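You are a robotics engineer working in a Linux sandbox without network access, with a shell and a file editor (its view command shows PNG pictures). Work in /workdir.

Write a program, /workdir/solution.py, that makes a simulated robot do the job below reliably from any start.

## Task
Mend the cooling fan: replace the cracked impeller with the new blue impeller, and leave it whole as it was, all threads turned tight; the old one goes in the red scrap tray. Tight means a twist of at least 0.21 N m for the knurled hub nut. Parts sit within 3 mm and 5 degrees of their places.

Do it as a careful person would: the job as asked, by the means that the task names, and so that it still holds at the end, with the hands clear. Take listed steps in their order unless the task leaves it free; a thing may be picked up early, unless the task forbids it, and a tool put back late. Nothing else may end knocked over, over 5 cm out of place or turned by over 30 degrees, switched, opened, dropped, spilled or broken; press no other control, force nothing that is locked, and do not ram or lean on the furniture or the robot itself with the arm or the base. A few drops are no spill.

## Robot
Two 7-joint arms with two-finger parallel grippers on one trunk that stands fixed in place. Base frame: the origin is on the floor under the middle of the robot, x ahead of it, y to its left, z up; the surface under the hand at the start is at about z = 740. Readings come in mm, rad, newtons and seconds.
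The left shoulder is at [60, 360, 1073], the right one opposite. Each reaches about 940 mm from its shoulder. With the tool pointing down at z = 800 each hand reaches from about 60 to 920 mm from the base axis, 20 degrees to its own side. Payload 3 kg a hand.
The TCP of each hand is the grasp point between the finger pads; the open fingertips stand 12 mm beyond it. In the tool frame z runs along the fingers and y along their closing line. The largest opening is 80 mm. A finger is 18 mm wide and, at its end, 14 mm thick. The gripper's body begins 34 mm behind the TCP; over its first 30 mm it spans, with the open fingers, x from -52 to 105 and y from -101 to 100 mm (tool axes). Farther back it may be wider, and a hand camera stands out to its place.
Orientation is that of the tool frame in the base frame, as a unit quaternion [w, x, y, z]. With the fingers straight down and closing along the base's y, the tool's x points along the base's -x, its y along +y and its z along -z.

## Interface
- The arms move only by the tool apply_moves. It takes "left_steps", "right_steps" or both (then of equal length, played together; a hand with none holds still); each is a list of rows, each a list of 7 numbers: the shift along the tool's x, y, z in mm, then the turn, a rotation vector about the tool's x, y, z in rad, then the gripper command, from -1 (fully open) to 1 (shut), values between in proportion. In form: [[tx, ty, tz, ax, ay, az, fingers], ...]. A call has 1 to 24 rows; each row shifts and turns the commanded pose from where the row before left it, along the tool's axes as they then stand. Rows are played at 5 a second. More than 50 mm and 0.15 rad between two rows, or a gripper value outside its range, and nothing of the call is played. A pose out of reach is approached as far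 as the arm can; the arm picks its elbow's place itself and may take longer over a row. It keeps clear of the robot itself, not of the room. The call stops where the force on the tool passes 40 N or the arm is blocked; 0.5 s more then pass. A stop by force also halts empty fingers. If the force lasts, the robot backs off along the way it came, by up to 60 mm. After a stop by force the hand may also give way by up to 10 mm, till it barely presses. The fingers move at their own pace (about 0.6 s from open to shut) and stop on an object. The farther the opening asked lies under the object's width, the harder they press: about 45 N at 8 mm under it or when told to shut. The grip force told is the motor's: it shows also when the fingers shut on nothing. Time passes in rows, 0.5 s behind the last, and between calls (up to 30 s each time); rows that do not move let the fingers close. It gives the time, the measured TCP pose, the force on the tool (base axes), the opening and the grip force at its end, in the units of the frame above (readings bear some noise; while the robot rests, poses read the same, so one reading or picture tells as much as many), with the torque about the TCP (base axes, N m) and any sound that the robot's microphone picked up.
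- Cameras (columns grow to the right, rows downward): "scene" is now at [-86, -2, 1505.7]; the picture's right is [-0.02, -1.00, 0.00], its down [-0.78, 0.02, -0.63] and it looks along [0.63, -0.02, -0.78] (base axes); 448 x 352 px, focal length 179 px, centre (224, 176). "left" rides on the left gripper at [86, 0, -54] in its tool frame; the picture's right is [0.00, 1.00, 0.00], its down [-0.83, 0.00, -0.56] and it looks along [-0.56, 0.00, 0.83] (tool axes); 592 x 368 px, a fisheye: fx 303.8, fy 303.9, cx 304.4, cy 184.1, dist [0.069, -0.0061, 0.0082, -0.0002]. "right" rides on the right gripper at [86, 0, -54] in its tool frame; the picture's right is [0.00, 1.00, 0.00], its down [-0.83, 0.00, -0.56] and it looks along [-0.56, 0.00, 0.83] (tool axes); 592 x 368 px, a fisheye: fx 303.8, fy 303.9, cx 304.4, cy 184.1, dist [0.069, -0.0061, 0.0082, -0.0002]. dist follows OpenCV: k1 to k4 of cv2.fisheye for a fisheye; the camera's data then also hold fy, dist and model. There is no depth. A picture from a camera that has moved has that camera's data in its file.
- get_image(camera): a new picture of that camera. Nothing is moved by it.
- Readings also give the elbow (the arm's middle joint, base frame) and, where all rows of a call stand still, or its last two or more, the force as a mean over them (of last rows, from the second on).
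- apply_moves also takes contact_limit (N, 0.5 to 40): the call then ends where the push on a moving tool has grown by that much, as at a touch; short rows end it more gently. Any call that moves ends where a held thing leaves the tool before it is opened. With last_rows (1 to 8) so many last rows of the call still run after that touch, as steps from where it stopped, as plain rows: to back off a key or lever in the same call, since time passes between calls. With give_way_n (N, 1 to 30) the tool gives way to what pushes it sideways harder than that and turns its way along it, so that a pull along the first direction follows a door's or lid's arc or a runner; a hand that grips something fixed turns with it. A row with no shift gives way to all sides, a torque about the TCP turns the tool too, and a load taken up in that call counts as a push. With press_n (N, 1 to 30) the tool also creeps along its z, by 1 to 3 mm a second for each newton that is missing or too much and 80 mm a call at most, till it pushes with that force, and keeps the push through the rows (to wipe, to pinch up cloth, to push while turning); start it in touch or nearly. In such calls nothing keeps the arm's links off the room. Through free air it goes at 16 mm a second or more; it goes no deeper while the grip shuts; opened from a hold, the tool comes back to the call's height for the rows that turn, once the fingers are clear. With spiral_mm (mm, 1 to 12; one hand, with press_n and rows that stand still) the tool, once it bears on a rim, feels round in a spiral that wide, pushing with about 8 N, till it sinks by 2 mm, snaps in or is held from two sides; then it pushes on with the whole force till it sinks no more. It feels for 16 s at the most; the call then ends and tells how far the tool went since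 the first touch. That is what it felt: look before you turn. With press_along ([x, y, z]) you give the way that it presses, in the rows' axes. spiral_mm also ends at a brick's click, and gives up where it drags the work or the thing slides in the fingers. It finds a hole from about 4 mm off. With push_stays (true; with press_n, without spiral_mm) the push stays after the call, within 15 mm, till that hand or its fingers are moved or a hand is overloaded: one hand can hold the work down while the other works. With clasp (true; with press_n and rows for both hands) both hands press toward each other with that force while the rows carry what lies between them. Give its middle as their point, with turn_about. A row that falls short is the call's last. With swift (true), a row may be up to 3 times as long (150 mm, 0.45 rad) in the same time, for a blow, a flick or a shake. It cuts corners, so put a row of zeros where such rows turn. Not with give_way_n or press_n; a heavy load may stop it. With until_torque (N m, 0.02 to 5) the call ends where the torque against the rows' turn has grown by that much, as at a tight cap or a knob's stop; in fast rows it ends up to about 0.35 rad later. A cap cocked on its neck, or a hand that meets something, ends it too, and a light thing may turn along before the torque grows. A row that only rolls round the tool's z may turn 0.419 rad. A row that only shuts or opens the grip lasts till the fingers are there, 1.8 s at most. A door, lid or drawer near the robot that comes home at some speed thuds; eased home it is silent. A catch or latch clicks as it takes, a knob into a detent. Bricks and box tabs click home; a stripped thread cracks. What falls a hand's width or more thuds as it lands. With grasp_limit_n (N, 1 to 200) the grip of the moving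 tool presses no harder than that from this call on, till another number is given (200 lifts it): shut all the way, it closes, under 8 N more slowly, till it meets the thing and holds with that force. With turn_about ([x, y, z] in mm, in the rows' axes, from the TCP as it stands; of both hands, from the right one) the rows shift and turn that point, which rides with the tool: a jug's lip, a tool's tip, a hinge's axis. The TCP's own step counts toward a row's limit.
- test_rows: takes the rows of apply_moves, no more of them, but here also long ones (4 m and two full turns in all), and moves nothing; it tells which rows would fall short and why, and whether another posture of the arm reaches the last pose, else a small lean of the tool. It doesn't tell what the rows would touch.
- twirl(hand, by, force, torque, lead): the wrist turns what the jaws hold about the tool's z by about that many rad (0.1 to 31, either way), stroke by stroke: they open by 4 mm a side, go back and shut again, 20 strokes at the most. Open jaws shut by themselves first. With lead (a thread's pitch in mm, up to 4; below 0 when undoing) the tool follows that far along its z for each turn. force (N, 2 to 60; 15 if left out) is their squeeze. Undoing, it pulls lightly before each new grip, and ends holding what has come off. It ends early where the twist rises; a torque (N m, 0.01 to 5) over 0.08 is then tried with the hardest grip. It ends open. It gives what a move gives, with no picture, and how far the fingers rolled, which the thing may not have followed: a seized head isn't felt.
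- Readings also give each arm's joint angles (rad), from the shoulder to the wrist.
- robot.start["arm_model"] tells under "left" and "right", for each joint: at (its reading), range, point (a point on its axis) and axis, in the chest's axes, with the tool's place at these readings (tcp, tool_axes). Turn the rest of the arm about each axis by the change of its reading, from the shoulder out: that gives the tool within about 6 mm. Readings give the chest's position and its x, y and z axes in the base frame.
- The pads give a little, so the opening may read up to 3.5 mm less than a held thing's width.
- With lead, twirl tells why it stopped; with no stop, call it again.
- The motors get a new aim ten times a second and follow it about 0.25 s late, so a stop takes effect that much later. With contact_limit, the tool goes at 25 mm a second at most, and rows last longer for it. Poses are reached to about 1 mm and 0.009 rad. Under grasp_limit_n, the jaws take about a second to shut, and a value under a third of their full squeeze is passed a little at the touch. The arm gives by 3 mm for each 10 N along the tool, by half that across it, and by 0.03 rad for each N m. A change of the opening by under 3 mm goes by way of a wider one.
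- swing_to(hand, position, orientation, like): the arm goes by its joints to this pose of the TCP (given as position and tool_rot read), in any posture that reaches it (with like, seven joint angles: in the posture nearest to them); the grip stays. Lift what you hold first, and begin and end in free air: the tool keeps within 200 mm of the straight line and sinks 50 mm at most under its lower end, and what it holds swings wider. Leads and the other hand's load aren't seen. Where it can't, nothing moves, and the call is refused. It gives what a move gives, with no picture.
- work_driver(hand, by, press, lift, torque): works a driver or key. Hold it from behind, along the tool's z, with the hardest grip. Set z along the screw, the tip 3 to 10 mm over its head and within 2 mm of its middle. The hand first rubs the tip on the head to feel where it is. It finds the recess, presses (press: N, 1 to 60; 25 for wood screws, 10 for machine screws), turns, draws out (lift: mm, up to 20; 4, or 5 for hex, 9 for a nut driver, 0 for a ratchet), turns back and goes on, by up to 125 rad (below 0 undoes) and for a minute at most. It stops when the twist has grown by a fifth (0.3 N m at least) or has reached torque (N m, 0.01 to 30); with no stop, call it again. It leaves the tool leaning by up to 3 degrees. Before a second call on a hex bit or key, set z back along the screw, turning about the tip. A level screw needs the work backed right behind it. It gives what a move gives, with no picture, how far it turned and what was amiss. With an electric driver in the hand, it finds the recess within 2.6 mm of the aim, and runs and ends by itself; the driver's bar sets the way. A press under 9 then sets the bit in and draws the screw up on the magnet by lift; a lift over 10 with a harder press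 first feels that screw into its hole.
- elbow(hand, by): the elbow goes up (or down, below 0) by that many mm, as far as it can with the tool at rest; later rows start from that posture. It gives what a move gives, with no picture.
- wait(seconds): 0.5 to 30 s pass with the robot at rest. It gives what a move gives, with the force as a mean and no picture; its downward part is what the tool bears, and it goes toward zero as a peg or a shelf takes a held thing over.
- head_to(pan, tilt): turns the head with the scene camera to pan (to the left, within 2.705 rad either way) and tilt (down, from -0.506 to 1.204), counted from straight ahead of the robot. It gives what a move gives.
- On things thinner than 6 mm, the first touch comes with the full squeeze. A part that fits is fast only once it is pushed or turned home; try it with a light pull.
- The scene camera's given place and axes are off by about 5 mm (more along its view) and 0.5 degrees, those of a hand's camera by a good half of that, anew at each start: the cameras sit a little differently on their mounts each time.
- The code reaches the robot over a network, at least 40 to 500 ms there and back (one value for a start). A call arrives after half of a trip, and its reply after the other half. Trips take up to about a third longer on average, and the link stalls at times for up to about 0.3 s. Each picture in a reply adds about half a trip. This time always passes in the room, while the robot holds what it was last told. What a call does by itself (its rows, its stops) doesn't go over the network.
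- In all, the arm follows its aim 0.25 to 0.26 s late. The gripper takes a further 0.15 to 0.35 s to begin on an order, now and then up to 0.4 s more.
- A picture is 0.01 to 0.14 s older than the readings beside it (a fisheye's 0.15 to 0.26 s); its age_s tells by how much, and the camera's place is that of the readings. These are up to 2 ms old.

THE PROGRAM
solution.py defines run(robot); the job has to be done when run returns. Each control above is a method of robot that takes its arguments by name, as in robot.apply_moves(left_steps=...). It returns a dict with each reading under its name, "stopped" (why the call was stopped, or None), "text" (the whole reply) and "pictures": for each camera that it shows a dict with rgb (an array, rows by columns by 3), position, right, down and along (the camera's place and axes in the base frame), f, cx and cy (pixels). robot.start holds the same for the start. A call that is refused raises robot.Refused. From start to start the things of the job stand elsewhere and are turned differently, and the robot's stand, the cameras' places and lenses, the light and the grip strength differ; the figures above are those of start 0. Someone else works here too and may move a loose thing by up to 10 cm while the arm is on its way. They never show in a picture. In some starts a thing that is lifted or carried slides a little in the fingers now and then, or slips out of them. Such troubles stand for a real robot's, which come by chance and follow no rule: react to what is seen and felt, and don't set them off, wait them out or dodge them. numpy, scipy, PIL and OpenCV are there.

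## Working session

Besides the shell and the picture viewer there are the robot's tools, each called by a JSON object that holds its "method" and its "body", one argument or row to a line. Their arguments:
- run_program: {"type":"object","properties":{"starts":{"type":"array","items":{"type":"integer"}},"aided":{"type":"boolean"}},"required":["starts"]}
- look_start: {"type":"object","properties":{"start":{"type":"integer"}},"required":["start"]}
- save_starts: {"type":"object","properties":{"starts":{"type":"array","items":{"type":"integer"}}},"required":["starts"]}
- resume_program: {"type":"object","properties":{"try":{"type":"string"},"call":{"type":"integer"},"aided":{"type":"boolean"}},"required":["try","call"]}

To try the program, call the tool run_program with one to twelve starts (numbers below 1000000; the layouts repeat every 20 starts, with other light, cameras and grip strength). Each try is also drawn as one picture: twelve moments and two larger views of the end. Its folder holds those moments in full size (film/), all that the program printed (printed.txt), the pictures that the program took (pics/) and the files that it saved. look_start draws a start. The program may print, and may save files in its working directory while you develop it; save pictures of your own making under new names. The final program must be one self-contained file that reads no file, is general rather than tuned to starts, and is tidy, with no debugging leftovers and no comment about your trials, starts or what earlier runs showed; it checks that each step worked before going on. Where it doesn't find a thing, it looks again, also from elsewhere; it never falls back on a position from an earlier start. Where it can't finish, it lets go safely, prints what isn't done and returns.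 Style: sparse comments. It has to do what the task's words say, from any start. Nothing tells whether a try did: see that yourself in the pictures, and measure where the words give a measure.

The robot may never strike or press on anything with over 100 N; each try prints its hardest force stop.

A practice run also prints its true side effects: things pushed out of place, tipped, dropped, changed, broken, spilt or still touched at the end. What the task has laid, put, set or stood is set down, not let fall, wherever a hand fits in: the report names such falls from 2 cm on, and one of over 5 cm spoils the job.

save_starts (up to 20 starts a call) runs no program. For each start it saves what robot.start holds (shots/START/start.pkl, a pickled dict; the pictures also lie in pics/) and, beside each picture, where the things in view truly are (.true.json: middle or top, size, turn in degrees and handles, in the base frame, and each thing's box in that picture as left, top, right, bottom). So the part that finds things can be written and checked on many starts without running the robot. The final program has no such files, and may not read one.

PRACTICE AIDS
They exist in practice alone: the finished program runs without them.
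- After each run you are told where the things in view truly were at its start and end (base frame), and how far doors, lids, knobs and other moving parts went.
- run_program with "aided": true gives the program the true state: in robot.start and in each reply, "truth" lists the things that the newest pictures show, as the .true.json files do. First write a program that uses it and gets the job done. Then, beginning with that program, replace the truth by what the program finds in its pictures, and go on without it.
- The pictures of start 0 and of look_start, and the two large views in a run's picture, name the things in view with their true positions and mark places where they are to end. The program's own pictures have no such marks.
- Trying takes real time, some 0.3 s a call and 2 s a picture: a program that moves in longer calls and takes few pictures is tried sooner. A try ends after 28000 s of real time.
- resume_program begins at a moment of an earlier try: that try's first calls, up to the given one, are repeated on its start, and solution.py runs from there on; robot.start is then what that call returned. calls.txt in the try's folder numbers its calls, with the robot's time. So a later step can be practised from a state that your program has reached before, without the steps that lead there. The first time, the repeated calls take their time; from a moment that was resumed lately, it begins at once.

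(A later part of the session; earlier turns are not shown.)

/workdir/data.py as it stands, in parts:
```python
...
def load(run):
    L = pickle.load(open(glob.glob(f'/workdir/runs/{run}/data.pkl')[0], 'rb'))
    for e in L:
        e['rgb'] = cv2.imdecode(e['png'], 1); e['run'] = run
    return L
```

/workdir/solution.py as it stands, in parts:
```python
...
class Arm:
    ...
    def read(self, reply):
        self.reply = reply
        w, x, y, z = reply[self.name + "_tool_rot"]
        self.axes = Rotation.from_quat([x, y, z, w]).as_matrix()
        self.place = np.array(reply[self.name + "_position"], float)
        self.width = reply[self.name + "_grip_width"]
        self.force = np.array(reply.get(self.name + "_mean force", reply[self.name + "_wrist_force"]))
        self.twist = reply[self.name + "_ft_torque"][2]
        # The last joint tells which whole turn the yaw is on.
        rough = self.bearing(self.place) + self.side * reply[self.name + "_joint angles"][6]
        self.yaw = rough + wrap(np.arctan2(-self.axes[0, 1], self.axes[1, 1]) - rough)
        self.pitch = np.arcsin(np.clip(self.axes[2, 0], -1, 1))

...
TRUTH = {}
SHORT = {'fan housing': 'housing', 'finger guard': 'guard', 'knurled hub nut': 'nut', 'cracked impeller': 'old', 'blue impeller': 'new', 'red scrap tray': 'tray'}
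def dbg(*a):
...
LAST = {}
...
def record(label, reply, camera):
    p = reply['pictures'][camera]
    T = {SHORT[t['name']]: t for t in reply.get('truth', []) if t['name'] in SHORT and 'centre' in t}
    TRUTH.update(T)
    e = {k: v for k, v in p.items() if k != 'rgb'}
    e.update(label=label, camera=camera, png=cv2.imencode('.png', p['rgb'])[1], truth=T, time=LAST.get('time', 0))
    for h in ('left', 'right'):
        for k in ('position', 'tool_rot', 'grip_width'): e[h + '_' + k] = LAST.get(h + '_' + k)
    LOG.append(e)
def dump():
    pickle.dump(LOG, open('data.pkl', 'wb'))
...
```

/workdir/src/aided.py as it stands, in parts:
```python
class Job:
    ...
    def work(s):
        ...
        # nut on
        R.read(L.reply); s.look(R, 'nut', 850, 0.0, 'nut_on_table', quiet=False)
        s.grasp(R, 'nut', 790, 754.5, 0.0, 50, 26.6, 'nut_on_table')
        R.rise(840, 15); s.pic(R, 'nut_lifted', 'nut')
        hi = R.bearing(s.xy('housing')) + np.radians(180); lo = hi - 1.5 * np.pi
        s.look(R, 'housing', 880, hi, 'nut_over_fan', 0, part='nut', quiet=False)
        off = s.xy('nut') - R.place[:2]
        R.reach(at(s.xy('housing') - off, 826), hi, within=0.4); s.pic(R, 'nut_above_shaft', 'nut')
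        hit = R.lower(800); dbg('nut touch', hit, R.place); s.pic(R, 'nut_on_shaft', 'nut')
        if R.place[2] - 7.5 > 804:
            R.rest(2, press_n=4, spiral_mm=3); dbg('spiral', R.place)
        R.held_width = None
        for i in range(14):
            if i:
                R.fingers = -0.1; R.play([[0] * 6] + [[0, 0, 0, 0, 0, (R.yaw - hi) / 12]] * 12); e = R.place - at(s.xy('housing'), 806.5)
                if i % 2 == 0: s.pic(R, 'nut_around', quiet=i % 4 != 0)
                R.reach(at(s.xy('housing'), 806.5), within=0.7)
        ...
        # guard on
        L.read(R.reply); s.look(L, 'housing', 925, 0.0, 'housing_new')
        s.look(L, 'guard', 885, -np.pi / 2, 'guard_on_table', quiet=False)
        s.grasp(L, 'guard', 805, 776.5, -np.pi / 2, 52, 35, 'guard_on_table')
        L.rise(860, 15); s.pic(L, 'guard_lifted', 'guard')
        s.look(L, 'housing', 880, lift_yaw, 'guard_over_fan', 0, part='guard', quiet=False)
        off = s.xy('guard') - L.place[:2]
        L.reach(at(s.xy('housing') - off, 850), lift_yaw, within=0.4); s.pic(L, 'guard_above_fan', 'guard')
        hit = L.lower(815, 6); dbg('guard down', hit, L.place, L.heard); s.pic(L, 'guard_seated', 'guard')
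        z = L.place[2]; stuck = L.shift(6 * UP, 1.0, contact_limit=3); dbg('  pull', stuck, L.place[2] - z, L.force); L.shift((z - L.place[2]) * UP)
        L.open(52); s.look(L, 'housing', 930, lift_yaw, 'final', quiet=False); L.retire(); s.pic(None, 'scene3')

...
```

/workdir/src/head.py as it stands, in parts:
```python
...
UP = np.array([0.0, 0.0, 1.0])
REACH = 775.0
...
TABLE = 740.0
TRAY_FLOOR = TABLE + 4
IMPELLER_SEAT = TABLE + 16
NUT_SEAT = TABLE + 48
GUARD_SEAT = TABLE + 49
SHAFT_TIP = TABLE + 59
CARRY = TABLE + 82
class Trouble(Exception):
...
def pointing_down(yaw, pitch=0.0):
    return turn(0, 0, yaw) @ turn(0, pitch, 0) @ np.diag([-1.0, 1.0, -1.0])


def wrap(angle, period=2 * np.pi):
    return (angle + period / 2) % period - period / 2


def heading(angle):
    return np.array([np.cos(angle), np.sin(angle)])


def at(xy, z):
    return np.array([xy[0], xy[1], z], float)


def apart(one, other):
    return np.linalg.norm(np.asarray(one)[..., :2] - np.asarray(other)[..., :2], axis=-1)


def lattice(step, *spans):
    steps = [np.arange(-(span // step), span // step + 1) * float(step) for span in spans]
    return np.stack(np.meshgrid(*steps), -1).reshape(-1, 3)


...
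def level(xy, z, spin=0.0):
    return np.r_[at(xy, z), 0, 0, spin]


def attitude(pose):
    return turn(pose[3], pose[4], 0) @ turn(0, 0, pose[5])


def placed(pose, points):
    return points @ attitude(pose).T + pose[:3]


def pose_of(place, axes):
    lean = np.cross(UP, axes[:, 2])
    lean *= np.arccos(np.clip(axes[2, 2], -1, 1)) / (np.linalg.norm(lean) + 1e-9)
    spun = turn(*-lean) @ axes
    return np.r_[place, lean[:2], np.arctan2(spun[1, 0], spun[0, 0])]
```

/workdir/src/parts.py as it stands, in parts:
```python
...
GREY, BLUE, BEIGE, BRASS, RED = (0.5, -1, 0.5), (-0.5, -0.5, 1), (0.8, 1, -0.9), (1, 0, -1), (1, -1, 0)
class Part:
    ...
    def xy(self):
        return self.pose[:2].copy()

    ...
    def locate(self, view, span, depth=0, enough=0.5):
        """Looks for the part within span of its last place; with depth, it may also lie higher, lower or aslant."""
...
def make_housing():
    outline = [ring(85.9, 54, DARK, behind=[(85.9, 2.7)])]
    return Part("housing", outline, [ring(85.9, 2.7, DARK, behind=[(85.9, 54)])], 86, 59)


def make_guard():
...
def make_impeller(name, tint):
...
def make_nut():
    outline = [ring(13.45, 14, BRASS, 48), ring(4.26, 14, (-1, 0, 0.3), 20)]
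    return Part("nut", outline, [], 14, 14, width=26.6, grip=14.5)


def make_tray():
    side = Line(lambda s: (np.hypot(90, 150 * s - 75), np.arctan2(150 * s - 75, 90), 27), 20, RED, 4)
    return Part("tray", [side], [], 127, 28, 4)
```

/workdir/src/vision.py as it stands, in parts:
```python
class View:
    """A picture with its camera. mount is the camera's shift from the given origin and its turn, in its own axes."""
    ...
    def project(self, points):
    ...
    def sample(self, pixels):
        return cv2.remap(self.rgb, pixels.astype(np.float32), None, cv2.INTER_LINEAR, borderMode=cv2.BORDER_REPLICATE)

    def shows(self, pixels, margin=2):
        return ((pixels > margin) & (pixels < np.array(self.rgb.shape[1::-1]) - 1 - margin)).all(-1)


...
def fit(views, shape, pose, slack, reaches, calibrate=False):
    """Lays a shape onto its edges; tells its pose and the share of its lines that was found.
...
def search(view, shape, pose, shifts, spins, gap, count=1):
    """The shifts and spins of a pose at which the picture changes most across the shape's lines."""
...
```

```bash
cd /workdir; sed -i 's/ring(13.45/ring(13.42/' src/parts.py; cat > src/arm.py <<'EOF'


class Arm:
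    def __init__(self, robot, name):
        self.robot, self.name = robot, name
        self.side = 1 if name == "left" else -1
        self.home = at((450, 460 * self.side), 960)
        self.fingers = -1.0
        self.load = None
        self.read(robot.start)
        picture = robot.start["pictures"][name]
        self.mount = np.r_[[picture[key] @ (picture["position"] - self.place) for key in ("right", "down", "along")], 0, 0, 0]
        self.calibrated = False

    def read(self, reply):
        self.reply = reply  #dbg
        w, x, y, z = reply[self.name + "_tool_rot"]
        self.axes = Rotation.from_quat([x, y, z, w]).as_matrix()
        self.place = np.array(reply[self.name + "_position"], float)
        self.width = reply[self.name + "_grip_width"]
        self.force = np.array(reply.get(self.name + "_mean force", reply[self.name + "_wrist_force"]))
        self.twist = reply[self.name + "_ft_torque"][2]
        # The last joint tells which whole turn the yaw is on.
        rough = self.bearing(self.place) + self.side * reply[self.name + "_joint angles"][6]
        self.yaw = rough + wrap(np.arctan2(-self.axes[0, 1], self.axes[1, 1]) - rough)
        self.pitch = np.arcsin(np.clip(self.axes[2, 0], -1, 1))

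    def bearing(self, point):
        return np.arctan2(point[1] - 360 * self.side, point[0] - 60)

    def stretch(self, points):
        return apart(points, (60, 360 * self.side))

    def mid_yaw(self, point):
        """The middle of the wrist's range over a point; it turns 2.5 rad either way from there."""
        return self.bearing(point) - self.side * np.pi / 4

    def play(self, steps, **options):
        """Plays rows of six numbers; tells whether they were cut short."""
        self.heard = ""
        for first in range(0, len(steps), 24):
            rows = [[float(value) for value in step] + [self.fingers] for step in steps[first:first + 24]]
            reply = self.robot.apply_moves(**{self.name + "_steps": rows}, **options)
            self.read(reply)
            note(self, options)  #dbg
            self.heard += " ".join(line for line in reply["text"].split("\n") if line.startswith("heard"))
            if self.load and self.width < self.load.width - 8:
                part, self.load = self.carried(), None
                raise Trouble("the %s slipped out of the %s hand" % (part.name, self.name))
            if reply["stopped"] or "out of reach" in reply["text"]:
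                return True
        return False

    def go(self, goal, yaw=None, pitch=0.0, step=40.0, **options):
        yaw = self.yaw if yaw is None else yaw
        shift = goal - self.place
        swing = np.hypot(yaw - self.yaw, pitch - self.pitch)
        count = int(max(np.linalg.norm(shift) / step, swing / 0.13)) + 1
        steps, axes = [], self.axes
        for share in np.arange(1, count + 1) / count:
            after = pointing_down(self.yaw + (yaw - self.yaw) * share, self.pitch + (pitch - self.pitch) * share)
            steps.append([*(axes.T @ shift / count), *Rotation.from_matrix(axes.T @ after).as_rotvec()])
            axes = after
        return self.play(steps, **options)

    def reach(self, goal, yaw=None, pitch=0.0, within=8.0):
        """A move through free air, repeated until it is as exact as asked."""
        yaw = self.yaw if yaw is None else yaw
        for _ in range(5):
            self.go(goal, yaw, pitch)
            if apart(self.place, goal) < within and abs(self.place[2] - goal[2]) < within + 0.7:
                return
        if np.linalg.norm(self.place - goal) > 8:
            raise Trouble("the %s hand can't get to %s" % (self.name, goal.round()))

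    def shift(self, vector, step=10.0, **options):
        count = int(np.linalg.norm(vector) / step) + 1
        return self.play([[*(self.axes.T @ vector / count), 0, 0, 0]] * count, **options)

    def lower(self, by, limit=3.0, step=2.0):
        """Tells whether it touched something on the way."""
        return self.shift(-by * UP, step, contact_limit=limit)

    def rise(self, z, step=25.0):
        if z > self.place[2] + 1:
            self.shift((z - self.place[2]) * UP, step)

    def rolls(self, yaw, step=0.4):
        count = int(abs(yaw - self.yaw) / step) + 1
        return [[0, 0, 0, 0, 0, (self.yaw - yaw) / count]] * count

    def rest(self, rows=1, **options):
        return self.play([[0] * 6] * rows, **options)

    def open(self, width):
        self.load = None
        self.fingers = 1 - width / 40
        self.rest()

    def shut(self):
        self.fingers = 1.0
        self.rest(grasp_limit_n=200)

    def retire(self):
        if np.linalg.norm(self.place - self.home) > 20:
            self.rise(900)
            self.reach(self.home, 0.0)

    def look(self):
        self.rest()
        reply = self.robot.get_image(camera=self.name)
        record(self, reply, self.name)  #dbg
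        return View(reply["pictures"][self.name], self.place, self.mount)

    def hold(self, part):
        """Notes how the part sits in the fingers."""
        self.load = part
        self.offset, self.seating = self.axes.T @ (part.pose[:3] - self.place), self.axes.T @ attitude(part.pose)

    def carried(self):
        self.load.pose = pose_of(self.place + self.axes @ self.offset, self.axes @ self.seating)
        return self.load

    def carry(self, xy, z, yaw=None, within=8.0):
        """Brings the held part upright to a place."""
        yaw = self.yaw if yaw is None else yaw
        pitch = np.arctan2(self.seating[0, 2], -self.seating[2, 2])
        pitch *= abs(pitch) > 0.04
        self.reach(at(xy, z) - pointing_down(yaw, pitch) @ self.offset, yaw, pitch, within)

    def fits(self, width):
        return abs(self.width - width) < 3

    def held_fast(self, by):
        """A light pull; it is taken back if the thing in the fingers doesn't come along."""
        start = self.place[2]
        self.shift(by * UP)
        self.rest(3)
        fast = self.force[2] < -2.5
        dbg("  pull", self.place[2] - start, self.force, fast)  #dbg
        if fast:
            self.shift(-by * UP)
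        return fast
EOF
cat > src/job.py <<'EOF'


class Job:
    def __init__(self, robot):
        self.robot = robot
        self.arms = [Arm(robot, "left"), Arm(robot, "right")]
        self.housing, self.guard, self.nut, self.tray = make_housing(), make_guard(), make_nut(), make_tray()
        self.old, self.new = make_impeller("cracked impeller", BEIGE), make_impeller("blue impeller", BLUE)

    # Looking

    def overview(self):
        reply = self.robot.get_image(camera="scene")
        record(None, reply, "scene")  #dbg
        picture = reply["pictures"]["scene"]
        return View(picture, picture["position"], np.zeros(6))

    def nearest(self, *places):
        return min(self.arms, key=lambda arm: arm.stretch(places).max())

    def call(self, arm):
        for other in self.arms:
            if other is not arm:
                other.retire()
        arm.rise(865)

    def find(self, arm, part):
        """Finds a part with a hand's camera, and ends above it."""
        self.call(arm)
        for attempt in range(6):
            expected = part.xy
            arm.reach(at(expected - (20, 0), max(part.z + part.height + 100, 865)), 0.0)
            view = arm.look()
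            movable = part not in (self.housing, self.tray) or not arm.calibrated
            if part.locate(view, 120) or movable and part.locate(view, 120, 8):
                if apart(part.xy, expected) < 25:
                    return
            else:
                self.seek(arm, part, attempt)
        raise Trouble("the %s isn't to be found" % part.name)

    def seek(self, arm, part, attempt):
        """Looks from higher up, and each time from another side."""
        yaw = (0.0, 0.9, -0.9)[attempt % 3]
        arm.reach(at(part.xy - 130 * heading(yaw), 1030), yaw)
        view = arm.look()
        part.pose[2:5] = TABLE, 0, 0
        part.locate(view, 260) or part.locate(view, 100, 64)

    def calibrate(self, arm, part):
        """Works out how the hand's camera really sits, from views all round a part whose height is known."""
        z = part.z
        self.find(arm, part)
        views = []
        for side, above in ((1.8, 100), (1.8, 30), (-0.3, 30), (-0.3, 100), (-2.4, 100), (-2.4, 30)):
            yaw = arm.mid_yaw(part.xy) + arm.side * side
            arm.reach(at(part.xy - 20 * (above > 50) * heading(yaw), z + part.height + above), yaw)
            views.append(arm.look())
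        nominal, slack = arm.mount.copy(), [15, 15, 0, 0, 0, 0.2]
        pose, _ = fit([views[0], *views[3:5]], part.outline, level(part.xy, z, part.pose[5]), slack, (25, 12, 6), True)
        pose, share = fit(views, part.shape, pose, slack, (8, 4, 3, 2), True)
        dbg("calibrated", arm.name, arm.mount - nominal, share)  #dbg
        if share < 0.6:
            arm.mount[:], part.pose[2] = nominal, z
            raise Trouble("the views of the %s don't agree" % part.name)
        part.pose, arm.calibrated = pose, True

    def free_spot(self, part, arms):
        """Bare table in reach of these arms, with room for the hand beside the fan."""
        view = self.overview()
        grid = np.stack([*np.mgrid[200:900:5, -550:550:5], np.full((140, 220), TABLE)], -1)
        rgb = cv2.GaussianBlur(view.sample(view.project(grid)), None, 1.2)
        hue = rgb / (rgb.sum(-1, keepdims=True) + 1)
        from_fan = apart(grid, self.housing.xy)
        table = np.median(hue[(from_fan < 220) & (rgb[..., 1] > rgb[..., 0])], axis=0)
        bare = np.pad((np.linalg.norm(hue - table, axis=-1) < 0.03) & (from_fan > 100), 1)
        room = 5 * cv2.distanceTransform(bare.astype(np.uint8), cv2.DIST_L2, 5)[1:-1, 1:-1]
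        stretch = np.max([arm.stretch(grid) for arm in arms], axis=0)
        lack = np.max([part.radius + 40 - room, 225 - from_fan, stretch - REACH + 80, 350 - grid[..., 0]], axis=0)
        cost = 20 * np.maximum(lack, 0) + from_fan + 0.3 * stretch + np.maximum(grid[..., 0] - self.housing.xy[0] + 60, 0)
        best = np.unravel_index(cost.argmin(), cost.shape)
        dbg("spot", part.name, grid[best], lack[best])  #dbg
        if lack[best] > 20:
            raise Trouble("there is no room for the " + part.name)
        return grid[best][:2]

    def sits(self, part, z, tolerance=2.0):
        return apart(part.xy, self.housing.xy) < 3 and abs(part.z - z) < tolerance and part.lean < 0.06

    # Handling

    def grasp(self, arm, part, yaw):
        arm.open(part.width + 18)
        for _ in range(4):
            aim = part.pose.copy()
            arm.reach(placed(aim, (part.grip + 28) * UP), yaw, within=0.7)
            if not part.locate(arm.look(), 24, 4, 0.45):
                raise Trouble("the %s isn't under the hand" % part.name)
            if apart(part.xy, aim) < 1:
                break
        arm.go(placed(part.pose, part.grip * UP), yaw, step=4, contact_limit=3)
        arm.shut()
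        if not arm.fits(part.width):
            raise Trouble("the fingers missed the " + part.name)

    def lift(self, arm, part):
        arm.hold(part)
        arm.rise(arm.place[2] + CARRY - part.z, 10)
        self.check_hold(arm)

    def check_hold(self, arm):
        """Measures the held part anew, since it may have slid."""
        view = arm.look()
        part = arm.carried()
        if not part.locate(view, 0, 8, 0.35):
            raise Trouble("the %s doesn't sit right in the fingers" % part.name)
        arm.hold(part)
        dbg("  hold", part.name, arm.offset, np.degrees(part.pose[3:]))  #dbg
        return view

    def put_down(self, arm, floor):
        part = arm.carried()
        arm.lower(part.z - floor - 14, step=5) or arm.lower(24)
        dbg("  put", part.name, arm.carried().z - floor)  #dbg
        if arm.carried().z > floor + 9:
            raise Trouble("something is in the way under the " + part.name)
        part.pose = level(part.xy, floor, part.pose[5])
        arm.open(part.width + 18)
        arm.rise(865)

    def park(self, arm, arms=None):
        part = arm.carried()
        arm.rise(arm.place[2] + CARRY - part.z, 10)
        spot = self.free_spot(part, arms or [arm])
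        arm.carry(spot, CARRY, np.clip(arm.yaw, arm.mid_yaw(spot) - 1.5, arm.mid_yaw(spot) + 1.5))
        self.put_down(arm, TABLE)

    def fetch(self, part, goal):
        """Lifts a part with a hand that also reaches the goal; if none does, it goes by way of the table."""
        arm = self.nearest(part.xy, goal.xy)
        if arm.stretch([part.xy, goal.xy]).max() > REACH:
            arm = self.nearest(part.xy)
            self.pick(arm, part)
            self.park(arm, self.arms)
            arm = self.nearest(goal.xy)
        self.pick(arm, part, goal)
        return arm

    def pick(self, arm, part, goal=None):
        if not arm.calibrated:
            self.calibrate(arm, part)
        if goal:
            self.find(arm, goal)
        self.find(arm, part)
        self.grasp(arm, part, 0.0)
        self.lift(arm, part)

    def offer(self, arm, mark, z, yaw):
        """Holds the carried part exactly over the shaft, whose place a mark on the fan shows."""
        part = arm.load
        arm.carry(self.housing.xy, CARRY, yaw)
        for _ in range(5):
            arm.carry(self.housing.xy, z, yaw, within=0.4)
            self.follow(mark, self.check_hold(arm))
            dbg("  offer", part.pose[:2] - self.housing.xy)  #dbg
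            if apart(part.xy, self.housing.xy) < 0.5:
                break

    def follow(self, mark, view):
        """Keeps track of the fan, which creeps on the table."""
        mark.pose[:2] = self.housing.xy
        if not mark.locate(view, 12, enough=0.33):
            raise Trouble("the fan isn't where it was")
        self.housing.pose[:2] = mark.xy

    def yaw_for(self, arm, spin):
        """The yaw nearest to the middle of the wrist's range that gives the held part this spin."""
        part, middle = arm.carried(), arm.mid_yaw(self.housing.xy)
        return middle + wrap(arm.yaw + spin - part.pose[5] - middle, part.period)

    def recover(self):
        for arm in self.arms:
            try:
                if arm.load:
                    self.park(arm)
            except (Trouble, self.robot.Refused):
                if arm.load:
                    arm.lower(arm.carried().z - TABLE + 10, step=4)
            if arm.fingers > 0.9:
                arm.open(min(arm.width + 18, 80))
            arm.retire()

    # The steps

    def survey(self):
        for arm in self.arms:
            arm.retire()
        view, places = self.overview(), lattice(8, 330, 560, 0) + (570, 0, 0)
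        for part, z in ((self.tray, TABLE), (self.new, TABLE), (self.guard, GUARD_SEAT)):
            part.pose = search(view, part.outline, level((0, 0), z), places, part.spins[::6], 9)[0]
            places = places[apart(places, part.xy) > 130]
        for arm in sorted(self.arms, key=lambda arm: -arm.stretch(self.guard.xy)):
            if not arm.calibrated and arm.stretch(self.guard.xy) < REACH:
                self.calibrate(arm, self.guard)
        if not any(arm.calibrated for arm in self.arms):
            raise Trouble("the fan isn't within reach")
        self.guard_spin = self.guard.pose[5]
        self.housing.pose = level(self.guard.xy, TABLE)
        self.old.pose = level(self.guard.xy, IMPELLER_SEAT)
        self.nut.pose = level(self.guard.xy, NUT_SEAT)

    def remove_guard(self):
        arm, guard = self.nearest(self.guard.xy), self.guard
        self.find(arm, guard)
        if abs(guard.z - GUARD_SEAT) < 2:
            self.housing.pose[:2] = guard.xy
            self.unclip(arm)
        else:
            self.grasp(arm, guard, 0.0)
        self.lift(arm, guard)
        self.park(arm)

    def unclip(self, arm):
        """One hand pulls the guard while the other holds the housing down by its foot."""
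        helper, guard = self.arms[self.arms[0] is arm], self.guard

        def room(angle):
            outward, across = heading(angle), heading(angle + np.pi / 2)
            body = guard.xy + np.array([140 * outward + k * across for k in range(-100, 101, 20)] + [195 * outward])
            gaps = [apart(body, part.xy).min() - part.radius for part in (self.new, self.tray)]
            return min(*gaps, 35) - 10 * abs(angle - np.pi - 0.09 * helper.side)

        angle = max(np.radians(np.arange(155, 206, 5)), key=room)
        dbg("holder at", np.degrees(angle), room(angle))  #dbg
        self.grasp(arm, guard, angle - np.pi * (1 + arm.side))
        self.housing.pose[:2] = guard.xy
        yaw, pitch = angle - np.pi * (1 + helper.side), np.radians(48)
        way = [(at(guard.xy + out * heading(angle) + (0, aside * helper.side), TABLE + up), yaw, slope)
               for out, aside, up, slope in ((230, 120, 160, 0.3), (170, 0, 90, pitch), (130, 0, 55, pitch))]
        helper.shut()
        for pose in way:
            helper.reach(*pose)
        try:
            for out, up, step in ((104, 20, 40), (100, 17, 40), (84, 16, 2)):
                touched = helper.go(at(guard.xy + out * heading(angle), TABLE + up), yaw, pitch, step, contact_limit=4)
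                dbg("  holder", touched, apart(helper.place, guard.xy), helper.place[2])  #dbg
            arm.rest()
            for _ in range(12):
                arm.shift(1.5 * UP)
                dbg("  unclip", arm.place[2], arm.force, arm.width)  #dbg
                if "pop" in arm.heard or arm.place[2] > GUARD_SEAT + guard.grip + 6 and arm.force[2] > -4:
                    break
            else:
                raise Trouble("the guard doesn't come off")
        finally:
            helper.rest()
            for pose in way[::-1]:
                helper.reach(*pose)
            helper.open(60)
            helper.retire()
        arm.rest()
        guard.pose[2] = arm.place[2] - guard.grip

    def regrip(self, arm, impeller, yaw):
        """Lets go of the nut on the shaft, rolls to a yaw and stands round it again."""
        nut = self.nut
        arm.fingers = -0.1
        arm.play([[0] * 6, [0, 0, -6, 0, 0, 0]] + arm.rolls(yaw))
        view = arm.look()
        self.follow(impeller, view)
        pose = search(view, nut.shape, level(self.housing.xy, NUT_SEAT + 5), lattice(1, 0, 0, 8), [0], 2)[0]
        nut.pose, share = fit([view], nut.shape, pose, [0.1, 0.1, 5, 0, 0, 0], (6, 3, 3))
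        seen(nut, view, nut.pose, share, -1, 0)  #dbg
        if share < 0.4:
            raise Trouble("the nut isn't on the shaft")
        arm.reach(at(self.housing.xy, max(nut.z + 13, NUT_SEAT + 17)), yaw, within=0.7)

    def stroke(self, arm, yaw, **options):
        arm.fingers = 1.0
        stopped = arm.play([[0] * 6] + arm.rolls(yaw, 0.36), press_n=5, give_way_n=2, grasp_limit_n=25, **options)
        dbg("  stroke", self.nut.z, stopped, arm.place, arm.width, arm.twist, np.degrees(arm.yaw - yaw))  #dbg
        if not arm.fits(self.nut.width):
            raise Trouble("the fingers lost the nut")
        return stopped

    def remove_nut(self):
        arm, nut = self.nearest(self.housing.xy), self.nut
        self.find(arm, self.housing)
        self.old.pose[:2] = nut.pose[:2] = self.housing.xy
        self.find(arm, self.old)
        self.old_spin = self.old.pose[5]
        middle = arm.mid_yaw(self.housing.xy)
        arm.open(44)
        arm.reach(at(self.housing.xy, SHAFT_TIP + 28), middle - 2.35)
        for _ in range(16):
            self.regrip(arm, self.old, middle - 2.35)
            self.stroke(arm, middle + 2.35)
            if nut.z > NUT_SEAT + 4.5:
                arm.hold(nut)
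                arm.load = None
                if not arm.held_fast(3.5):
                    break
        else:
            raise Trouble("the nut doesn't come off")
        arm.shut()
        nut.pose[2] += 3.5
        self.lift(arm, nut)
        self.park(arm)

    def scrap_impeller(self):
        old, tray = self.old, self.tray
        arm = self.fetch(old, tray)
        arm.carry(tray.xy, CARRY, 0.0)
        self.put_down(arm, TRAY_FLOOR)
        self.find(arm, tray)
        if not old.locate(arm.look(), 40, 8) or apart(old.xy, tray.xy) > 25 or old.z > TRAY_FLOOR + 5:
            raise Trouble("the cracked impeller doesn't lie in the tray")

    def fit_impeller(self):
        new = self.new
        arm = self.fetch(new, self.housing)
        self.offer(arm, self.housing, SHAFT_TIP + 12, self.yaw_for(arm, self.old_spin))
        arm.lower(new.z - IMPELLER_SEAT + 9)
        if arm.carried().z > SHAFT_TIP - 15:
            dbg("  spiral", new.z)  #dbg
            arm.rest(2, press_n=4, spiral_mm=4)
            arm.lower(arm.carried().z - IMPELLER_SEAT + 9)
        dbg("  seated", arm.carried().z)  #dbg
        if arm.carried().z > IMPELLER_SEAT + 9:
            raise Trouble("the blue impeller doesn't go onto the shaft")
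        arm.open(new.width + 18)
        arm.rise(890)
        view = arm.look()
        if not (self.housing.locate(view, 12) and new.locate(view, 4, 8) and self.sits(new, IMPELLER_SEAT)):
            raise Trouble("the blue impeller doesn't sit on the shaft")
        new.pose = level(new.xy, IMPELLER_SEAT, new.pose[5])

    def start_nut(self):
        nut = self.nut
        arm = self.fetch(nut, self.housing)
        middle = arm.mid_yaw(self.housing.xy)
        for attempt in range(3):
            self.offer(arm, self.new, SHAFT_TIP + 12, middle + 2.35)
            arm.lower(nut.z - SHAFT_TIP + 14)
            dbg("  nut touch", arm.carried().z)  #dbg
            if attempt:
                arm.rest(2, press_n=4, spiral_mm=3)
            self.stroke(arm, middle - 2.35, until_torque=0.12)
            if arm.held_fast(3.5):
                arm.load = None
                return
            arm.rise(arm.place[2] + 20, 5)
        raise Trouble("the nut doesn't take the thread")

    def tighten_nut(self):
        arm, nut = self.nearest(self.housing.xy), self.nut
        middle = arm.mid_yaw(self.housing.xy)
        if apart(arm.place, self.housing.xy) > 10:
            self.find(arm, self.housing)
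            arm.reach(at(self.housing.xy, SHAFT_TIP + 28), middle + 2.35)
        for _ in range(16):
            self.regrip(arm, self.new, middle + 2.35)
            if self.stroke(arm, middle - 2.35, until_torque=0.12) and nut.z < NUT_SEAT + 2:
                break
        else:
            raise Trouble("the nut doesn't go home")
        self.regrip(arm, self.new, middle)
        arm.shut()
        arm.rest(2, press_n=10)
        twists = [0.0]
        while len(twists) < 32 and np.mean(twists[-2:]) < 0.31:
            arm.play([[0, 0, 0, 0, 0, 0.025], [0] * 6], press_n=10)
            twists.append(arm.twist)
        dbg("  tighten", nut.z, np.degrees(middle - arm.yaw), twists)  #dbg
        arm.open(44)
        arm.rise(870)
        if np.mean(twists[-2:]) < 0.31:
            raise Trouble("the nut isn't tight")
        self.follow(self.new, arm.look())
        nut.pose = level(self.housing.xy, NUT_SEAT)

    def fit_guard(self):
        guard = self.guard
        arm = self.fetch(guard, self.housing)
        spin = self.guard_spin + wrap(self.new.pose[5] - self.old_spin, self.new.period)
        self.offer(arm, self.nut, GUARD_SEAT + 28, self.yaw_for(arm, spin))
        for limit in (6, 12, 20):
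            arm.lower(arm.carried().z - GUARD_SEAT + 10, limit)
            dbg("  guard down", arm.carried().z, arm.heard)  #dbg
            if arm.held_fast(2.5):
                break
        else:
            raise Trouble("the guard doesn't clip on")
        arm.open(guard.width + 18)
        arm.rise(910)
        if not (guard.locate(arm.look(), 4, 8) and self.sits(guard, GUARD_SEAT)):
            raise Trouble("the guard doesn't sit on the housing")
        arm.retire()


def run(robot):
    job = Job(robot)
    steps = [("find the fan", job.survey),
             ("take the guard off", job.remove_guard),
             ("undo the hub nut", job.remove_nut),
             ("put the cracked impeller in the tray", job.scrap_impeller),
             ("put the blue impeller on the shaft", job.fit_impeller),
             ("start the hub nut", job.start_nut),
             ("tighten the hub nut", job.tighten_nut),
             ("clip the guard on", job.fit_guard)]
    setbacks = 0
    while steps and setbacks < 3:
        try:
            phase(job, steps[0][0])  #dbg
            steps[0][1]()
            steps.pop(0)
        except (Trouble, robot.Refused) as trouble:
            print("While trying to %s: %s" % (steps[0][0], trouble))
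            mishap(job)  #dbg
            setbacks += 1
            job.recover()
    print("Not done: " + ", ".join(name for name, _ in steps) if steps else "The fan is mended.")
EOF
cat > src/dev.py <<'EOF'


import pickle, traceback, sys
LOG = []; LAST = {}; NOW = {'phase': ''}
SHORT = {'fan housing': 'housing', 'finger guard': 'guard', 'knurled hub nut': 'nut', 'cracked impeller': 'old', 'blue impeller': 'new', 'red scrap tray': 'tray'}
MINE = {'housing': 'housing', 'guard': 'guard', 'nut': 'nut', 'cracked impeller': 'old', 'blue impeller': 'new', 'tray': 'tray'}
BOTTOM = {'guard': 18.5, 'housing': 29.5, 'nut': 7, 'new': 16, 'old': 16, 'tray': 14}
np.set_printoptions(suppress=True, linewidth=200)
def dbg(*a):
    print('[%.0f]' % LAST.get('time', 0), *[np.round(x, 2) if isinstance(x, (np.ndarray, float, np.floating)) else x for x in a])
def note(arm, options):
    LAST.update(arm.reply)
    for l in arm.reply['text'].split('\n'):
        if l.startswith(('left_', 'right_', 'chest', 'head', 'time', 'left joints', 'right joints', 'stops so far')) or 'changed by as much as was asked' in l or not l.strip(): continue
        print('   ##', arm.name, arm.reply['time'], arm.place.round(1), l[:200])
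def record(arm, reply, camera):
    p = reply['pictures'][camera]
    T = {SHORT[t['name']]: t for t in reply.get('truth', []) if t['name'] in SHORT and 'centre' in t}
    e = {k: v for k, v in p.items() if k != 'rgb'}
    f = sys._getframe(2)
    e.update(label=f.f_code.co_name + '<' + f.f_back.f_code.co_name, phase=NOW['phase'], camera=camera, jpg=None, png=cv2.imencode('.png', p['rgb'])[1], truth=T, time=LAST.get('time', 0), seen=[])
    if arm: e.update(mount=arm.mount, load=arm.load and MINE[arm.load.name])
    for h in ('left', 'right'):
        for k in ('position', 'tool_rot', 'grip_width'): e[h + '_' + k] = LAST.get(h + '_' + k)
    LOG.append(e)
def seen(part, view, pose, share, span, depth):
    e = LOG[-1]; n = MINE[part.name]; e['seen'].append((n, pose.copy(), share, span, depth))
    t = e['truth'].get(n)
    err = (pose[:3] + attitude(pose)[:, 2] * BOTTOM[n] - [*t['centre'][:2], np.mean(t['foot_top_z'])]).round(1) if t else pose[:3].round(1)
    if share > 0.3: print('      seen', len(LOG) - 1, e['label'], n, span, depth, 'share %.2f' % share, 'err' if t else 'at', err, 'lean %.1f' % np.degrees(np.hypot(*pose[3:5])))
def tell(tag):
    print('[%.0f] %s: ' % (LAST.get('time', 0), tag) + '; '.join(f"{k} {[int(v) for v in t['centre']]} {t['yaw']:.0f} t{t['tilt']}" for k, t in LOG[-1]['truth'].items()))
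def phase(job, name):
    if LOG: tell('state')
    NOW['phase'] = name; print('=====', name)
def mishap(job):
    for arm in job.arms:
        if np.linalg.norm(arm.place - arm.home) > 20:
            arm.robot.wait(seconds=1.0); record(arm, job.robot.get_image(camera=arm.name), arm.name); tell('MISHAP %d' % (len(LOG) - 1))
_run = run
def run(robot):
    try: _run(robot)
    except Exception: traceback.print_exc(file=sys.stdout)
    finally:
        if LOG: tell('end')
        pickle.dump(LOG, open('data.pkl', 'wb'))
EOF
cat > mk.sh <<'EOF'
#!/bin/bash
cd /workdir/src
if [ "$1" = final ]; then cat head.py vision.py parts.py arm.py job.py | grep -v '#dbg$' > ../solution.py
else cat head.py vision.py parts.py arm.py job.py dev.py $1 > ../solution.py; fi
python -m py_compile ../solution.py && wc -l ../solution.py
EOF
chmod +x mk.sh; ./mk.sh; python -c "
import pickle; s=pickle.load(open('/workdir/shots/3/start.pkl','rb')); print({k:type(v) for k,v in s['pictures']['left'].items()})"; du -sh runs; df -h /workdir
```

```text
905 ../solution.py
{'position': <class 'numpy.ndarray'>, 'right': <class 'numpy.ndarray'>, 'down': <class 'numpy.ndarray'>, 'along': <class 'numpy.ndarray'>, 'f': <class 'float'>, 'cx': <class 'float'>, 'cy': <class 'float'>, 'fy': <class 'float'>, 'dist': <class 'numpy.ndarray'>, 'model': <class 'str'>, 'age_s': <class 'float'>, 'rgb': <class 'numpy.ndarray'>}
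364M	runs
Filesystem      Size  Used Avail Use% Mounted on
/dev/vda        252G  1.8G   80G   3% /
```

{"method": "run_program", "body": {
  "starts": [2,7,14,19],
  "aided": true
}}

```text
start 2: the program ran to its end; ended at 449 s after 325 calls; force stops 1, the hardest at 40 N; side effects: none; picture: runs/026_start2/film.png
truly, at the start (base frame, mm): fan housing middle [640.0, 127.0, 770.0], turned -87.0 degrees; blue impeller middle [597.0, 376.0, 756.0], turned -12.0 degrees; knurled hub nut middle [640.0, 127.0, 795.0], turned -87.0 degrees; finger guard middle [640.0, 127.0, 808.0], turned -87.0 degrees; cracked impeller middle [640.0, 127.0, 772.0], turned -87.0 degrees; red scrap tray top [644.0, -137.0, 744.0], turned -115.0 degrees; red scrap tray middle [644.0, -137.0, 754.0], turned -115.0 degrees; leaflet middle [923.0, 128.0, 873.0], turned -90.0 degrees
truly, at the end (base frame, mm): fan housing middle [288.0, 241.0, 781.0], turned 119.0 degrees; blue impeller middle [380.0, 108.0, 756.0], turned -82.0 degrees; knurled hub nut middle [351.0, 497.0, 747.0], turned 85.0 degrees; finger guard middle [256.0, 356.0, 758.0], turned -51.0 degrees; cracked impeller middle [644.0, -137.0, 760.0], turned 7.0 degrees; red scrap tray top [644.0, -137.0, 744.0], turned -115.0 degrees; red scrap tray middle [644.0, -137.0, 754.0], turned -115.0 degrees
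0.1 -0.4] lean 5.0
      seen 60 check_hold<offer new 0 8 share 0.50 err [-0.7  0.1 -0.3] lean 5.0
      seen 60 check_hold<offer new 0 8 share 0.50 err [-0.7  0.1 -0.4] lean 4.9
[415]   hold blue impeller [-4.59  1.26 33.85] [ -2.74  -4.15 -82.17]
While trying to put the blue impeller on the shaft: the fan isn't where it was
[415] MISHAP 61: housing [344, 316, 823] -171 t24; new [481, 311, 827] -82 t4; nut [351, 497, 747] 85 t0; guard [261, 347, 758] -51 t0; old [644, -137, 760] 7 t0; tray [644, -137, 754] -115 t0
[418] spot blue impeller [380. 110. 740.] -1.12
[426]   put blue impeller 7.15
[432] state: housing [339, 316, 828] -170 t29; new [481, 311, 838] -82 t4; nut [351, 497, 747] 85 t0; guard [261, 347, 758] -51 t0; old [644, -137, 760] 7 t0; tray [644, -137, 754] -115 t0
===== put the blue impeller on the shaft
      seen 63 find<pick housing 120 0 share 0.32 err [76.8 53.   6.1] lean 1.0
      seen 64 seek<find housing 260 0 share 0.73 err [  3.7  -1.4 -11.5] lean 0.0
   ## left 441.3 [286.2 254.4 921.8] left hand out of reach, approached as far as the arm can: row 5 (row 5: joint 2, 4 at its end (1 is at the shoulder); short by 29.0 mm and 0.0 rad)
   ## left 442.1 [285.4 252.2 918.9] left hand out of reach, approached as far as the arm can: row 1 (row 1: joint 2, 4 at its end (1 is at the shoulder); short by 28.0 mm and 0.017 rad)
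   ## left 442.8 [284.3 249.  916.1] left hand out of reach, approached as far as the arm can: row 1 (row 1: joint 2, 4 at its end (1 is at the shoulder); short by 22.0 mm and 0.017 rad)
   ## left 443.6 [283.3 247.2 914.2] left hand out of reach, approached as far as the arm can: row 1 (row 1: joint 2, 4 at its end (1 is at the shoulder); short by 22.0 mm and 0.017 rad)
   ## left 444.4 [282.1 244.7 912. ] left hand out of reach, approached as far as the arm can: row 1 (row 1: joint 2, 4 at its end (1 is at the shoulder); short by 17.0 mm and 0.017 rad)
While trying to put the blue impeller on the shaft: the left hand can't get to [272. 240. 899.]
[444] MISHAP 65: housing [288, 241, 781] 119 t8; new [380, 108, 756] -82 t0; nut [351, 497, 747] 85 t0; guard [256, 356, 758] -51 t0; old [644, -137, 760] 7 t0; tray [644, -137, 754] -115 t0
Not done: put the blue impeller on the shaft, start the hub nut, tighten the hub nut, clip the guard on
[449] end: housing [288, 241, 781] 119 t8; new [380, 108, 756] -82 t0; nut [351, 497, 747] 85 t0; guard [256, 356, 758] -51 t0; old [644, -137, 760] 7 t0; tray [644, -137, 754] -115 t0

start 7: the program ran to its end; ended at 551 s after 392 calls; force stops 0; side effects: none; picture: runs/026_start7/film.png
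truly, at the start (base frame, mm): fan housing middle [617.0, -36.0, 770.0], turned -91.0 degrees; blue impeller middle [479.0, 182.0, 756.0], turned -78.0 degrees; knurled hub nut middle [617.0, -36.0, 795.0], turned -91.0 degrees; finger guard middle [617.0, -36.0, 808.0], turned -91.0 degrees; cracked impeller middle [617.0, -36.0, 772.0], turned -91.0 degrees; red scrap tray top [504.0, -273.0, 744.0], turned -99.0 degrees; red scrap tray middle [504.0, -273.0, 754.0], turned -99.0 degrees; leaflet middle [873.0, -66.0, 873.0], turned -84.0 degrees
truly, at the end (base frame, mm): fan housing middle [603.0, -40.0, 770.0], turned -90.0 degrees; blue impeller middle [603.0, -40.0, 772.0], turned -20.0 degrees; knurled hub nut middle [603.0, -40.0, 795.0], turned -59.0 degrees; finger guard middle [603.0, -40.0, 808.0], turned -32.0 degrees; cracked impeller middle [504.0, -272.0, 760.0], turned -89.0 degrees; red scrap tray top [504.0, -273.0, 744.0], turned -99.0 degrees; red scrap tray middle [504.0, -273.0, 754.0], turned -99.0 degrees
05.1] stopped in row 3 (right hand): the torque grew by the amount asked; the commanded pose is now the measured one
[480]   stroke 787.65 True [604.4 -39.4 805.1] 27.3 0.06 256.39
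      seen 64 regrip<tighten_nut new 12 0 share 0.54 err [-0.5 -0.4  0. ] lean 0.0
      seen 64 regrip<tighten_nut nut -1 0 share 0.79 err [-0.5  0.6 -0.3] lean 0.0
[508]   tighten 787.73 30.98 [0.0, 0.09, 0.04, 0.13, 0.08, 0.12, 0.12, 0.16, 0.12, 0.08, 0.12, 0.09, 0.02, 0.06, 0.11, 0.16, 0.18, 0.22, 0.21, 0.22, 0.21, 0.29, 0.36]
      seen 65 tighten_nut<run new 12 0 share 0.75 err [ 0.2 -0.5  0. ] lean 0.0
[512] state: housing [604, -39, 770] -90 t0; new [603, -39, 772] -19 t0; nut [604, -39, 795] -59 t0; guard [385, -46, 758] -90 t0; old [504, -272, 760] -89 t0; tray [504, -273, 754] -99 t0
===== clip the guard on
      seen 66 find<pick housing 120 0 share 1.00 err [-0.4 -0.3  0. ] lean 0.0
      seen 67 find<pick guard 120 0 share 0.93 err [0.2 0.3 0. ] lean 0.0
      seen 68 grasp<pick guard 24 4 share 0.83 err [0.1 0.1 0.1] lean 0.2
      seen 69 check_hold<lift guard 0 8 share 0.58 err [-0.1  0.1 -0. ] lean 0.2
      seen 69 check_hold<lift guard 0 8 share 0.58 err [-0.1  0.1 -0. ] lean 0.2
[530]   hold guard [-0.7   0.08 35.34] [  0.12  -0.15 -30.39]
      seen 70 check_hold<offer guard 0 8 share 0.59 err [ 0.2 -0.1  0. ] lean 0.3
      seen 70 check_hold<offer guard 0 8 share 0.59 err [ 0.2 -0.1  0. ] lean 0.3
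      seen 70 check_hold<offer guard 0 8 share 0.59 err [ 0.2 -0.1  0. ] lean 0.3
[534]   hold guard [-0.77  0.14 35.37] [ 0.11 -0.26 27.78]
      seen 70 check_hold<offer nut 12 0 share 0.78 err [-0.7 -0.6  0. ] lean 0.0
[534]   offer [-0.01  0.54]
      seen 71 check_hold<offer guard 0 8 share 0.60 err [ 0.1  0.2 -0. ] lean 0.3
      seen 71 check_hold<offer guard 0 8 share 0.59 err [ 0.1  0.2 -0. ] lean 0.3
      seen 71 check_hold<offer guard 0 8 share 0.60 err [ 0.1  0.2 -0. ] lean 0.3
[536]   hold guard [-0.75  0.06 35.4 ] [ 0.14 -0.28 28.12]
      seen 71 check_hold<offer nut 12 0 share 0.76 err [-0.6 -0.5  0. ] lean 0.0
[536]   offer [-0.16 -0.22]
   ## right 541.6 [602.8 -40.4 824.5] heard: snap
[542]   guard down 789.1 heard: snap
[544]   pull 0.0 [ 0.31 -0.14 -7.58] True
      seen 72 fit_guard<run guard 4 8 share 0.91 err [ 0.   0.1 -0.3] lean 0.1
The fan is mended.
[551] end: housing [603, -40, 770] -90 t0; new [603, -40, 772] -20 t0; nut [603, -40, 795] -59 t0; guard [603, -40, 808] -32 t0; old [504, -272, 760] -89 t0; tray [504, -273, 754] -99 t0

start 14: the program ran to its end; ended at 317 s after 211 calls; force stops 0; side effects: none; picture: runs/026_start14/film.png
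truly, at the start (base frame, mm): fan housing middle [747.0, -117.0, 770.0], turned -74.0 degrees; blue impeller middle [763.0, 113.0, 756.0], turned -180.0 degrees; knurled hub nut middle [747.0, -117.0, 795.0], turned -74.0 degrees; finger guard middle [747.0, -117.0, 808.0], turned -74.0 degrees; cracked impeller middle [748.0, -117.0, 772.0], turned -74.0 degrees; red scrap tray top [610.0, -348.0, 744.0], turned -86.0 degrees; red scrap tray middle [610.0, -348.0, 754.0], turned -86.0 degrees
truly, at the end (base frame, mm): fan housing middle [473.0, -259.0, 790.0], turned -131.0 degrees; blue impeller middle [763.0, 113.0, 756.0], turned -180.0 degrees; knurled hub nut middle [474.0, -251.0, 820.0], turned 37.0 degrees; finger guard middle [383.0, -320.0, 758.0], turned -72.0 degrees; cracked impeller middle [474.0, -258.0, 792.0], turned -131.0 degrees; red scrap tray top [616.0, -372.0, 744.0], turned -78.0 degrees; red scrap tray middle [616.0, -372.0, 754.0], turned -78.0 degrees
5.2] 27.0 0.02 -0.07
      seen 20 regrip<remove_nut old 12 0 share 0.53 err [-0.2  0.4  0. ] lean 0.0
      seen 20 regrip<remove_nut nut -1 0 share 0.74 err [-0.3  0.4 -0.5] lean 0.0
[176]   stroke 792.54 False [ 746.7 -117.6  806.4] 26.8 -0.04 -0.18
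[178]   pull 0.0 [ 2.22 -0.81 -0.09] False
      seen 21 check_hold<lift nut 0 8 share 0.81 err [-0.1 -0.4 -0.1] lean 0.9
[181]   hold nut [-0.08  0.05 13.17] [-0.35  0.84 -0.  ]
[182] spot nut [560.  10. 740.] -1.21
[185]   put nut 72.83
While trying to undo the hub nut: something is in the way under the nut
[185] MISHAP 23: housing [560, 8, 789] -106 t1; new [763, 113, 756] -180 t0; nut [561, 8, 820] 62 t1; guard [514, -131, 758] -86 t0; old [560, 8, 791] -106 t1; tray [610, -348, 754] -86 t0
[187] spot nut [ 470. -265.  740.] 0.06
[191]   put nut 77.93
[199] state: housing [560, 9, 798] -106 t1; new [763, 113, 756] -180 t0; nut [560, 9, 829] 62 t1; guard [514, -131, 758] -86 t0; old [560, 9, 800] -106 t1; tray [610, -348, 754] -86 t0
===== undo the hub nut
      seen 26 seek<find housing 260 0 share 0.32 err [520.9 139.7 -20.5] lean 0.0
      seen 32 seek<find housing 260 0 share 0.31 err [527.3 139.4 -20.5] lean 0.0
While trying to undo the hub nut: the housing isn't to be found
[249] MISHAP 37: housing [473, -259, 790] -131 t15; new [763, 113, 756] -180 t0; nut [474, -251, 820] 37 t15; guard [383, -320, 758] -72 t0; old [474, -258, 792] -131 t15
[257] state: housing [473, -259, 790] -131 t15; new [763, 113, 756] -180 t0; nut [474, -251, 820] 37 t15; guard [383, -320, 758] -72 t0; old [474, -258, 792] -131 t15
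===== undo the hub nut
      seen 39 seek<find housing 260 0 share 0.30 err [528.1 139.1 -20.5] lean 0.0
      seen 43 seek<find housing 260 0 share 0.32 err [504.5 112.2 -20.5] lean 0.0
      seen 45 seek<find housing 260 0 share 0.31 err [528.7 139.4 -20.5] lean 0.0
      seen 49 seek<find housing 260 0 share 0.31 err [501.5 121.2 -20.5] lean 0.0
While trying to undo the hub nut: the housing isn't to be found
[309] MISHAP 50: housing [473, -259, 790] -131 t15; new [763, 113, 756] -180 t0; nut [474, -251, 820] 37 t15; guard [383, -320, 758] -72 t0; old [474, -258, 792] -131 t15
Not done: undo the hub nut, put the cracked impeller in the tray, put the blue impeller on the shaft, start the hub nut, tighten the hub nut, clip the guard on
[317] end: housing [473, -259, 790] -131 t15; new [763, 113, 756] -180 t0; nut [474, -251, 820] 37 t15; guard [383, -320, 758] -72 t0; old [474, -258, 792] -131 t15

start 19: the program ran to its end; ended at 262 s after 180 calls; force stops 0; side effects: none; picture: runs/026_start19/film.png
truly, at the start (base frame, mm): fan housing middle [758.0, 94.0, 770.0], turned -72.0 degrees; blue impeller middle [685.0, 325.0, 756.0], turned 145.0 degrees; knurled hub nut middle [758.0, 94.0, 795.0], turned -72.0 degrees; finger guard middle [758.0, 94.0, 808.0], turned -72.0 degrees; cracked impeller middle [758.0, 94.0, 772.0], turned -72.0 degrees; red scrap tray top [732.0, -189.0, 744.0], turned -67.0 degrees; red scrap tray middle [732.0, -189.0, 754.0], turned -67.0 degrees
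truly, at the end (base frame, mm): fan housing middle [547.0, 189.0, 781.0], turned -133.0 degrees; blue impeller middle [687.0, 326.0, 756.0], turned 143.0 degrees; knurled hub nut middle [548.0, 185.0, 812.0], turned 49.0 degrees; finger guard middle [532.0, 295.0, 758.0], turned -47.0 degrees; cracked impeller middle [547.0, 189.0, 784.0], turned -133.0 degrees; red scrap tray top [732.0, -189.0, 744.0], turned -67.0 degrees; red scrap tray middle [732.0, -189.0, 754.0], turned -67.0 degrees
1 0.1 0.5] lean 7.9
While trying to undo the hub nut: the nut isn't on the shaft
[222] MISHAP 31: housing [547, 189, 781] -133 t8; new [687, 326, 756] 143 t0; nut [548, 185, 812] 49 t8; guard [532, 295, 758] -47 t0; old [547, 189, 784] -133 t8; tray [732, -189, 754] -67 t0
[231] state: housing [547, 189, 781] -133 t8; new [687, 326, 756] 143 t0; nut [548, 185, 812] 49 t8; guard [532, 295, 758] -47 t0; old [547, 189, 784] -133 t8; tray [732, -189, 754] -67 t0
===== undo the hub nut
      seen 32 find<remove_nut housing 120 0 share 0.31 err [  0.5  -2.6 -12. ] lean 0.0
      seen 32 find<remove_nut housing 120 0 share 0.32 err [  0.5  -2.6 -12. ] lean 0.0
      seen 33 seek<find housing 260 0 share 0.43 err [  4.4   0.8 -12. ] lean 0.0
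      seen 33 seek<find housing 100 64 share 0.48 err [ 80.5  24.8 -76.7] lean 6.8
      seen 33 seek<find housing 100 64 share 0.47 err [ 76.   22.7 -70.3] lean 6.6
      seen 33 seek<find housing 100 64 share 0.48 err [ 51.1  15.6 -51.4] lean 3.7
      seen 33 seek<find housing 100 64 share 0.36 err [-10.7 100.1 -61. ] lean 3.3
      seen 33 seek<find housing 100 64 share 0.50 err [ 47.7  14.1 -46.3] lean 2.3
      seen 33 seek<find housing 100 64 share 0.33 err [-10.5 101.  -59.3] lean 5.5
      seen 33 seek<find housing 100 64 share 0.51 err [ 44.5  12.8 -41.5] lean 1.1
      seen 33 seek<find housing 100 64 share 0.52 err [ 43.8  12.5 -39.8] lean 1.6
      seen 33 seek<find housing 100 64 share 0.94 err [ 0.3  1.  -2.5] lean 7.4
      seen 34 find<remove_nut housing 120 0 share 0.69 err [ 0.1  0.  -2.5] lean 7.4
      seen 35 find<remove_nut old 120 0 share 0.65 err [ 0.2 -0.1  0.5] lean 7.9
      seen 35 find<remove_nut old 120 0 share 0.63 err [ 0.2 -0.   0.5] lean 7.9
      seen 36 regrip<remove_nut old 12 0 share 0.56 err [-0.2  0.3  0.5] lean 7.9
      seen 36 regrip<remove_nut old 12 0 share 0.56 err [-0.2  0.3  0.5] lean 7.9
While trying to undo the hub nut: the nut isn't on the shaft
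[252] MISHAP 37: housing [547, 189, 781] -133 t8; new [687, 326, 756] 143 t0; nut [548, 185, 812] 49 t8; guard [532, 295, 758] -47 t0; old [547, 189, 784] -133 t8; tray [732, -189, 754] -67 t0
Not done: undo the hub nut, put the cracked impeller in the tray, put the blue impeller on the shaft, start the hub nut, tighten the hub nut, clip the guard on
[262] end: housing [547, 189, 781] -133 t8; new [687, 326, 756] 143 t0; nut [548, 185, 812] 49 t8; guard [532, 295, 758] -47 t0; old [547, 189, 784] -133 t8; tray [732, -189, 754] -67 t0
```

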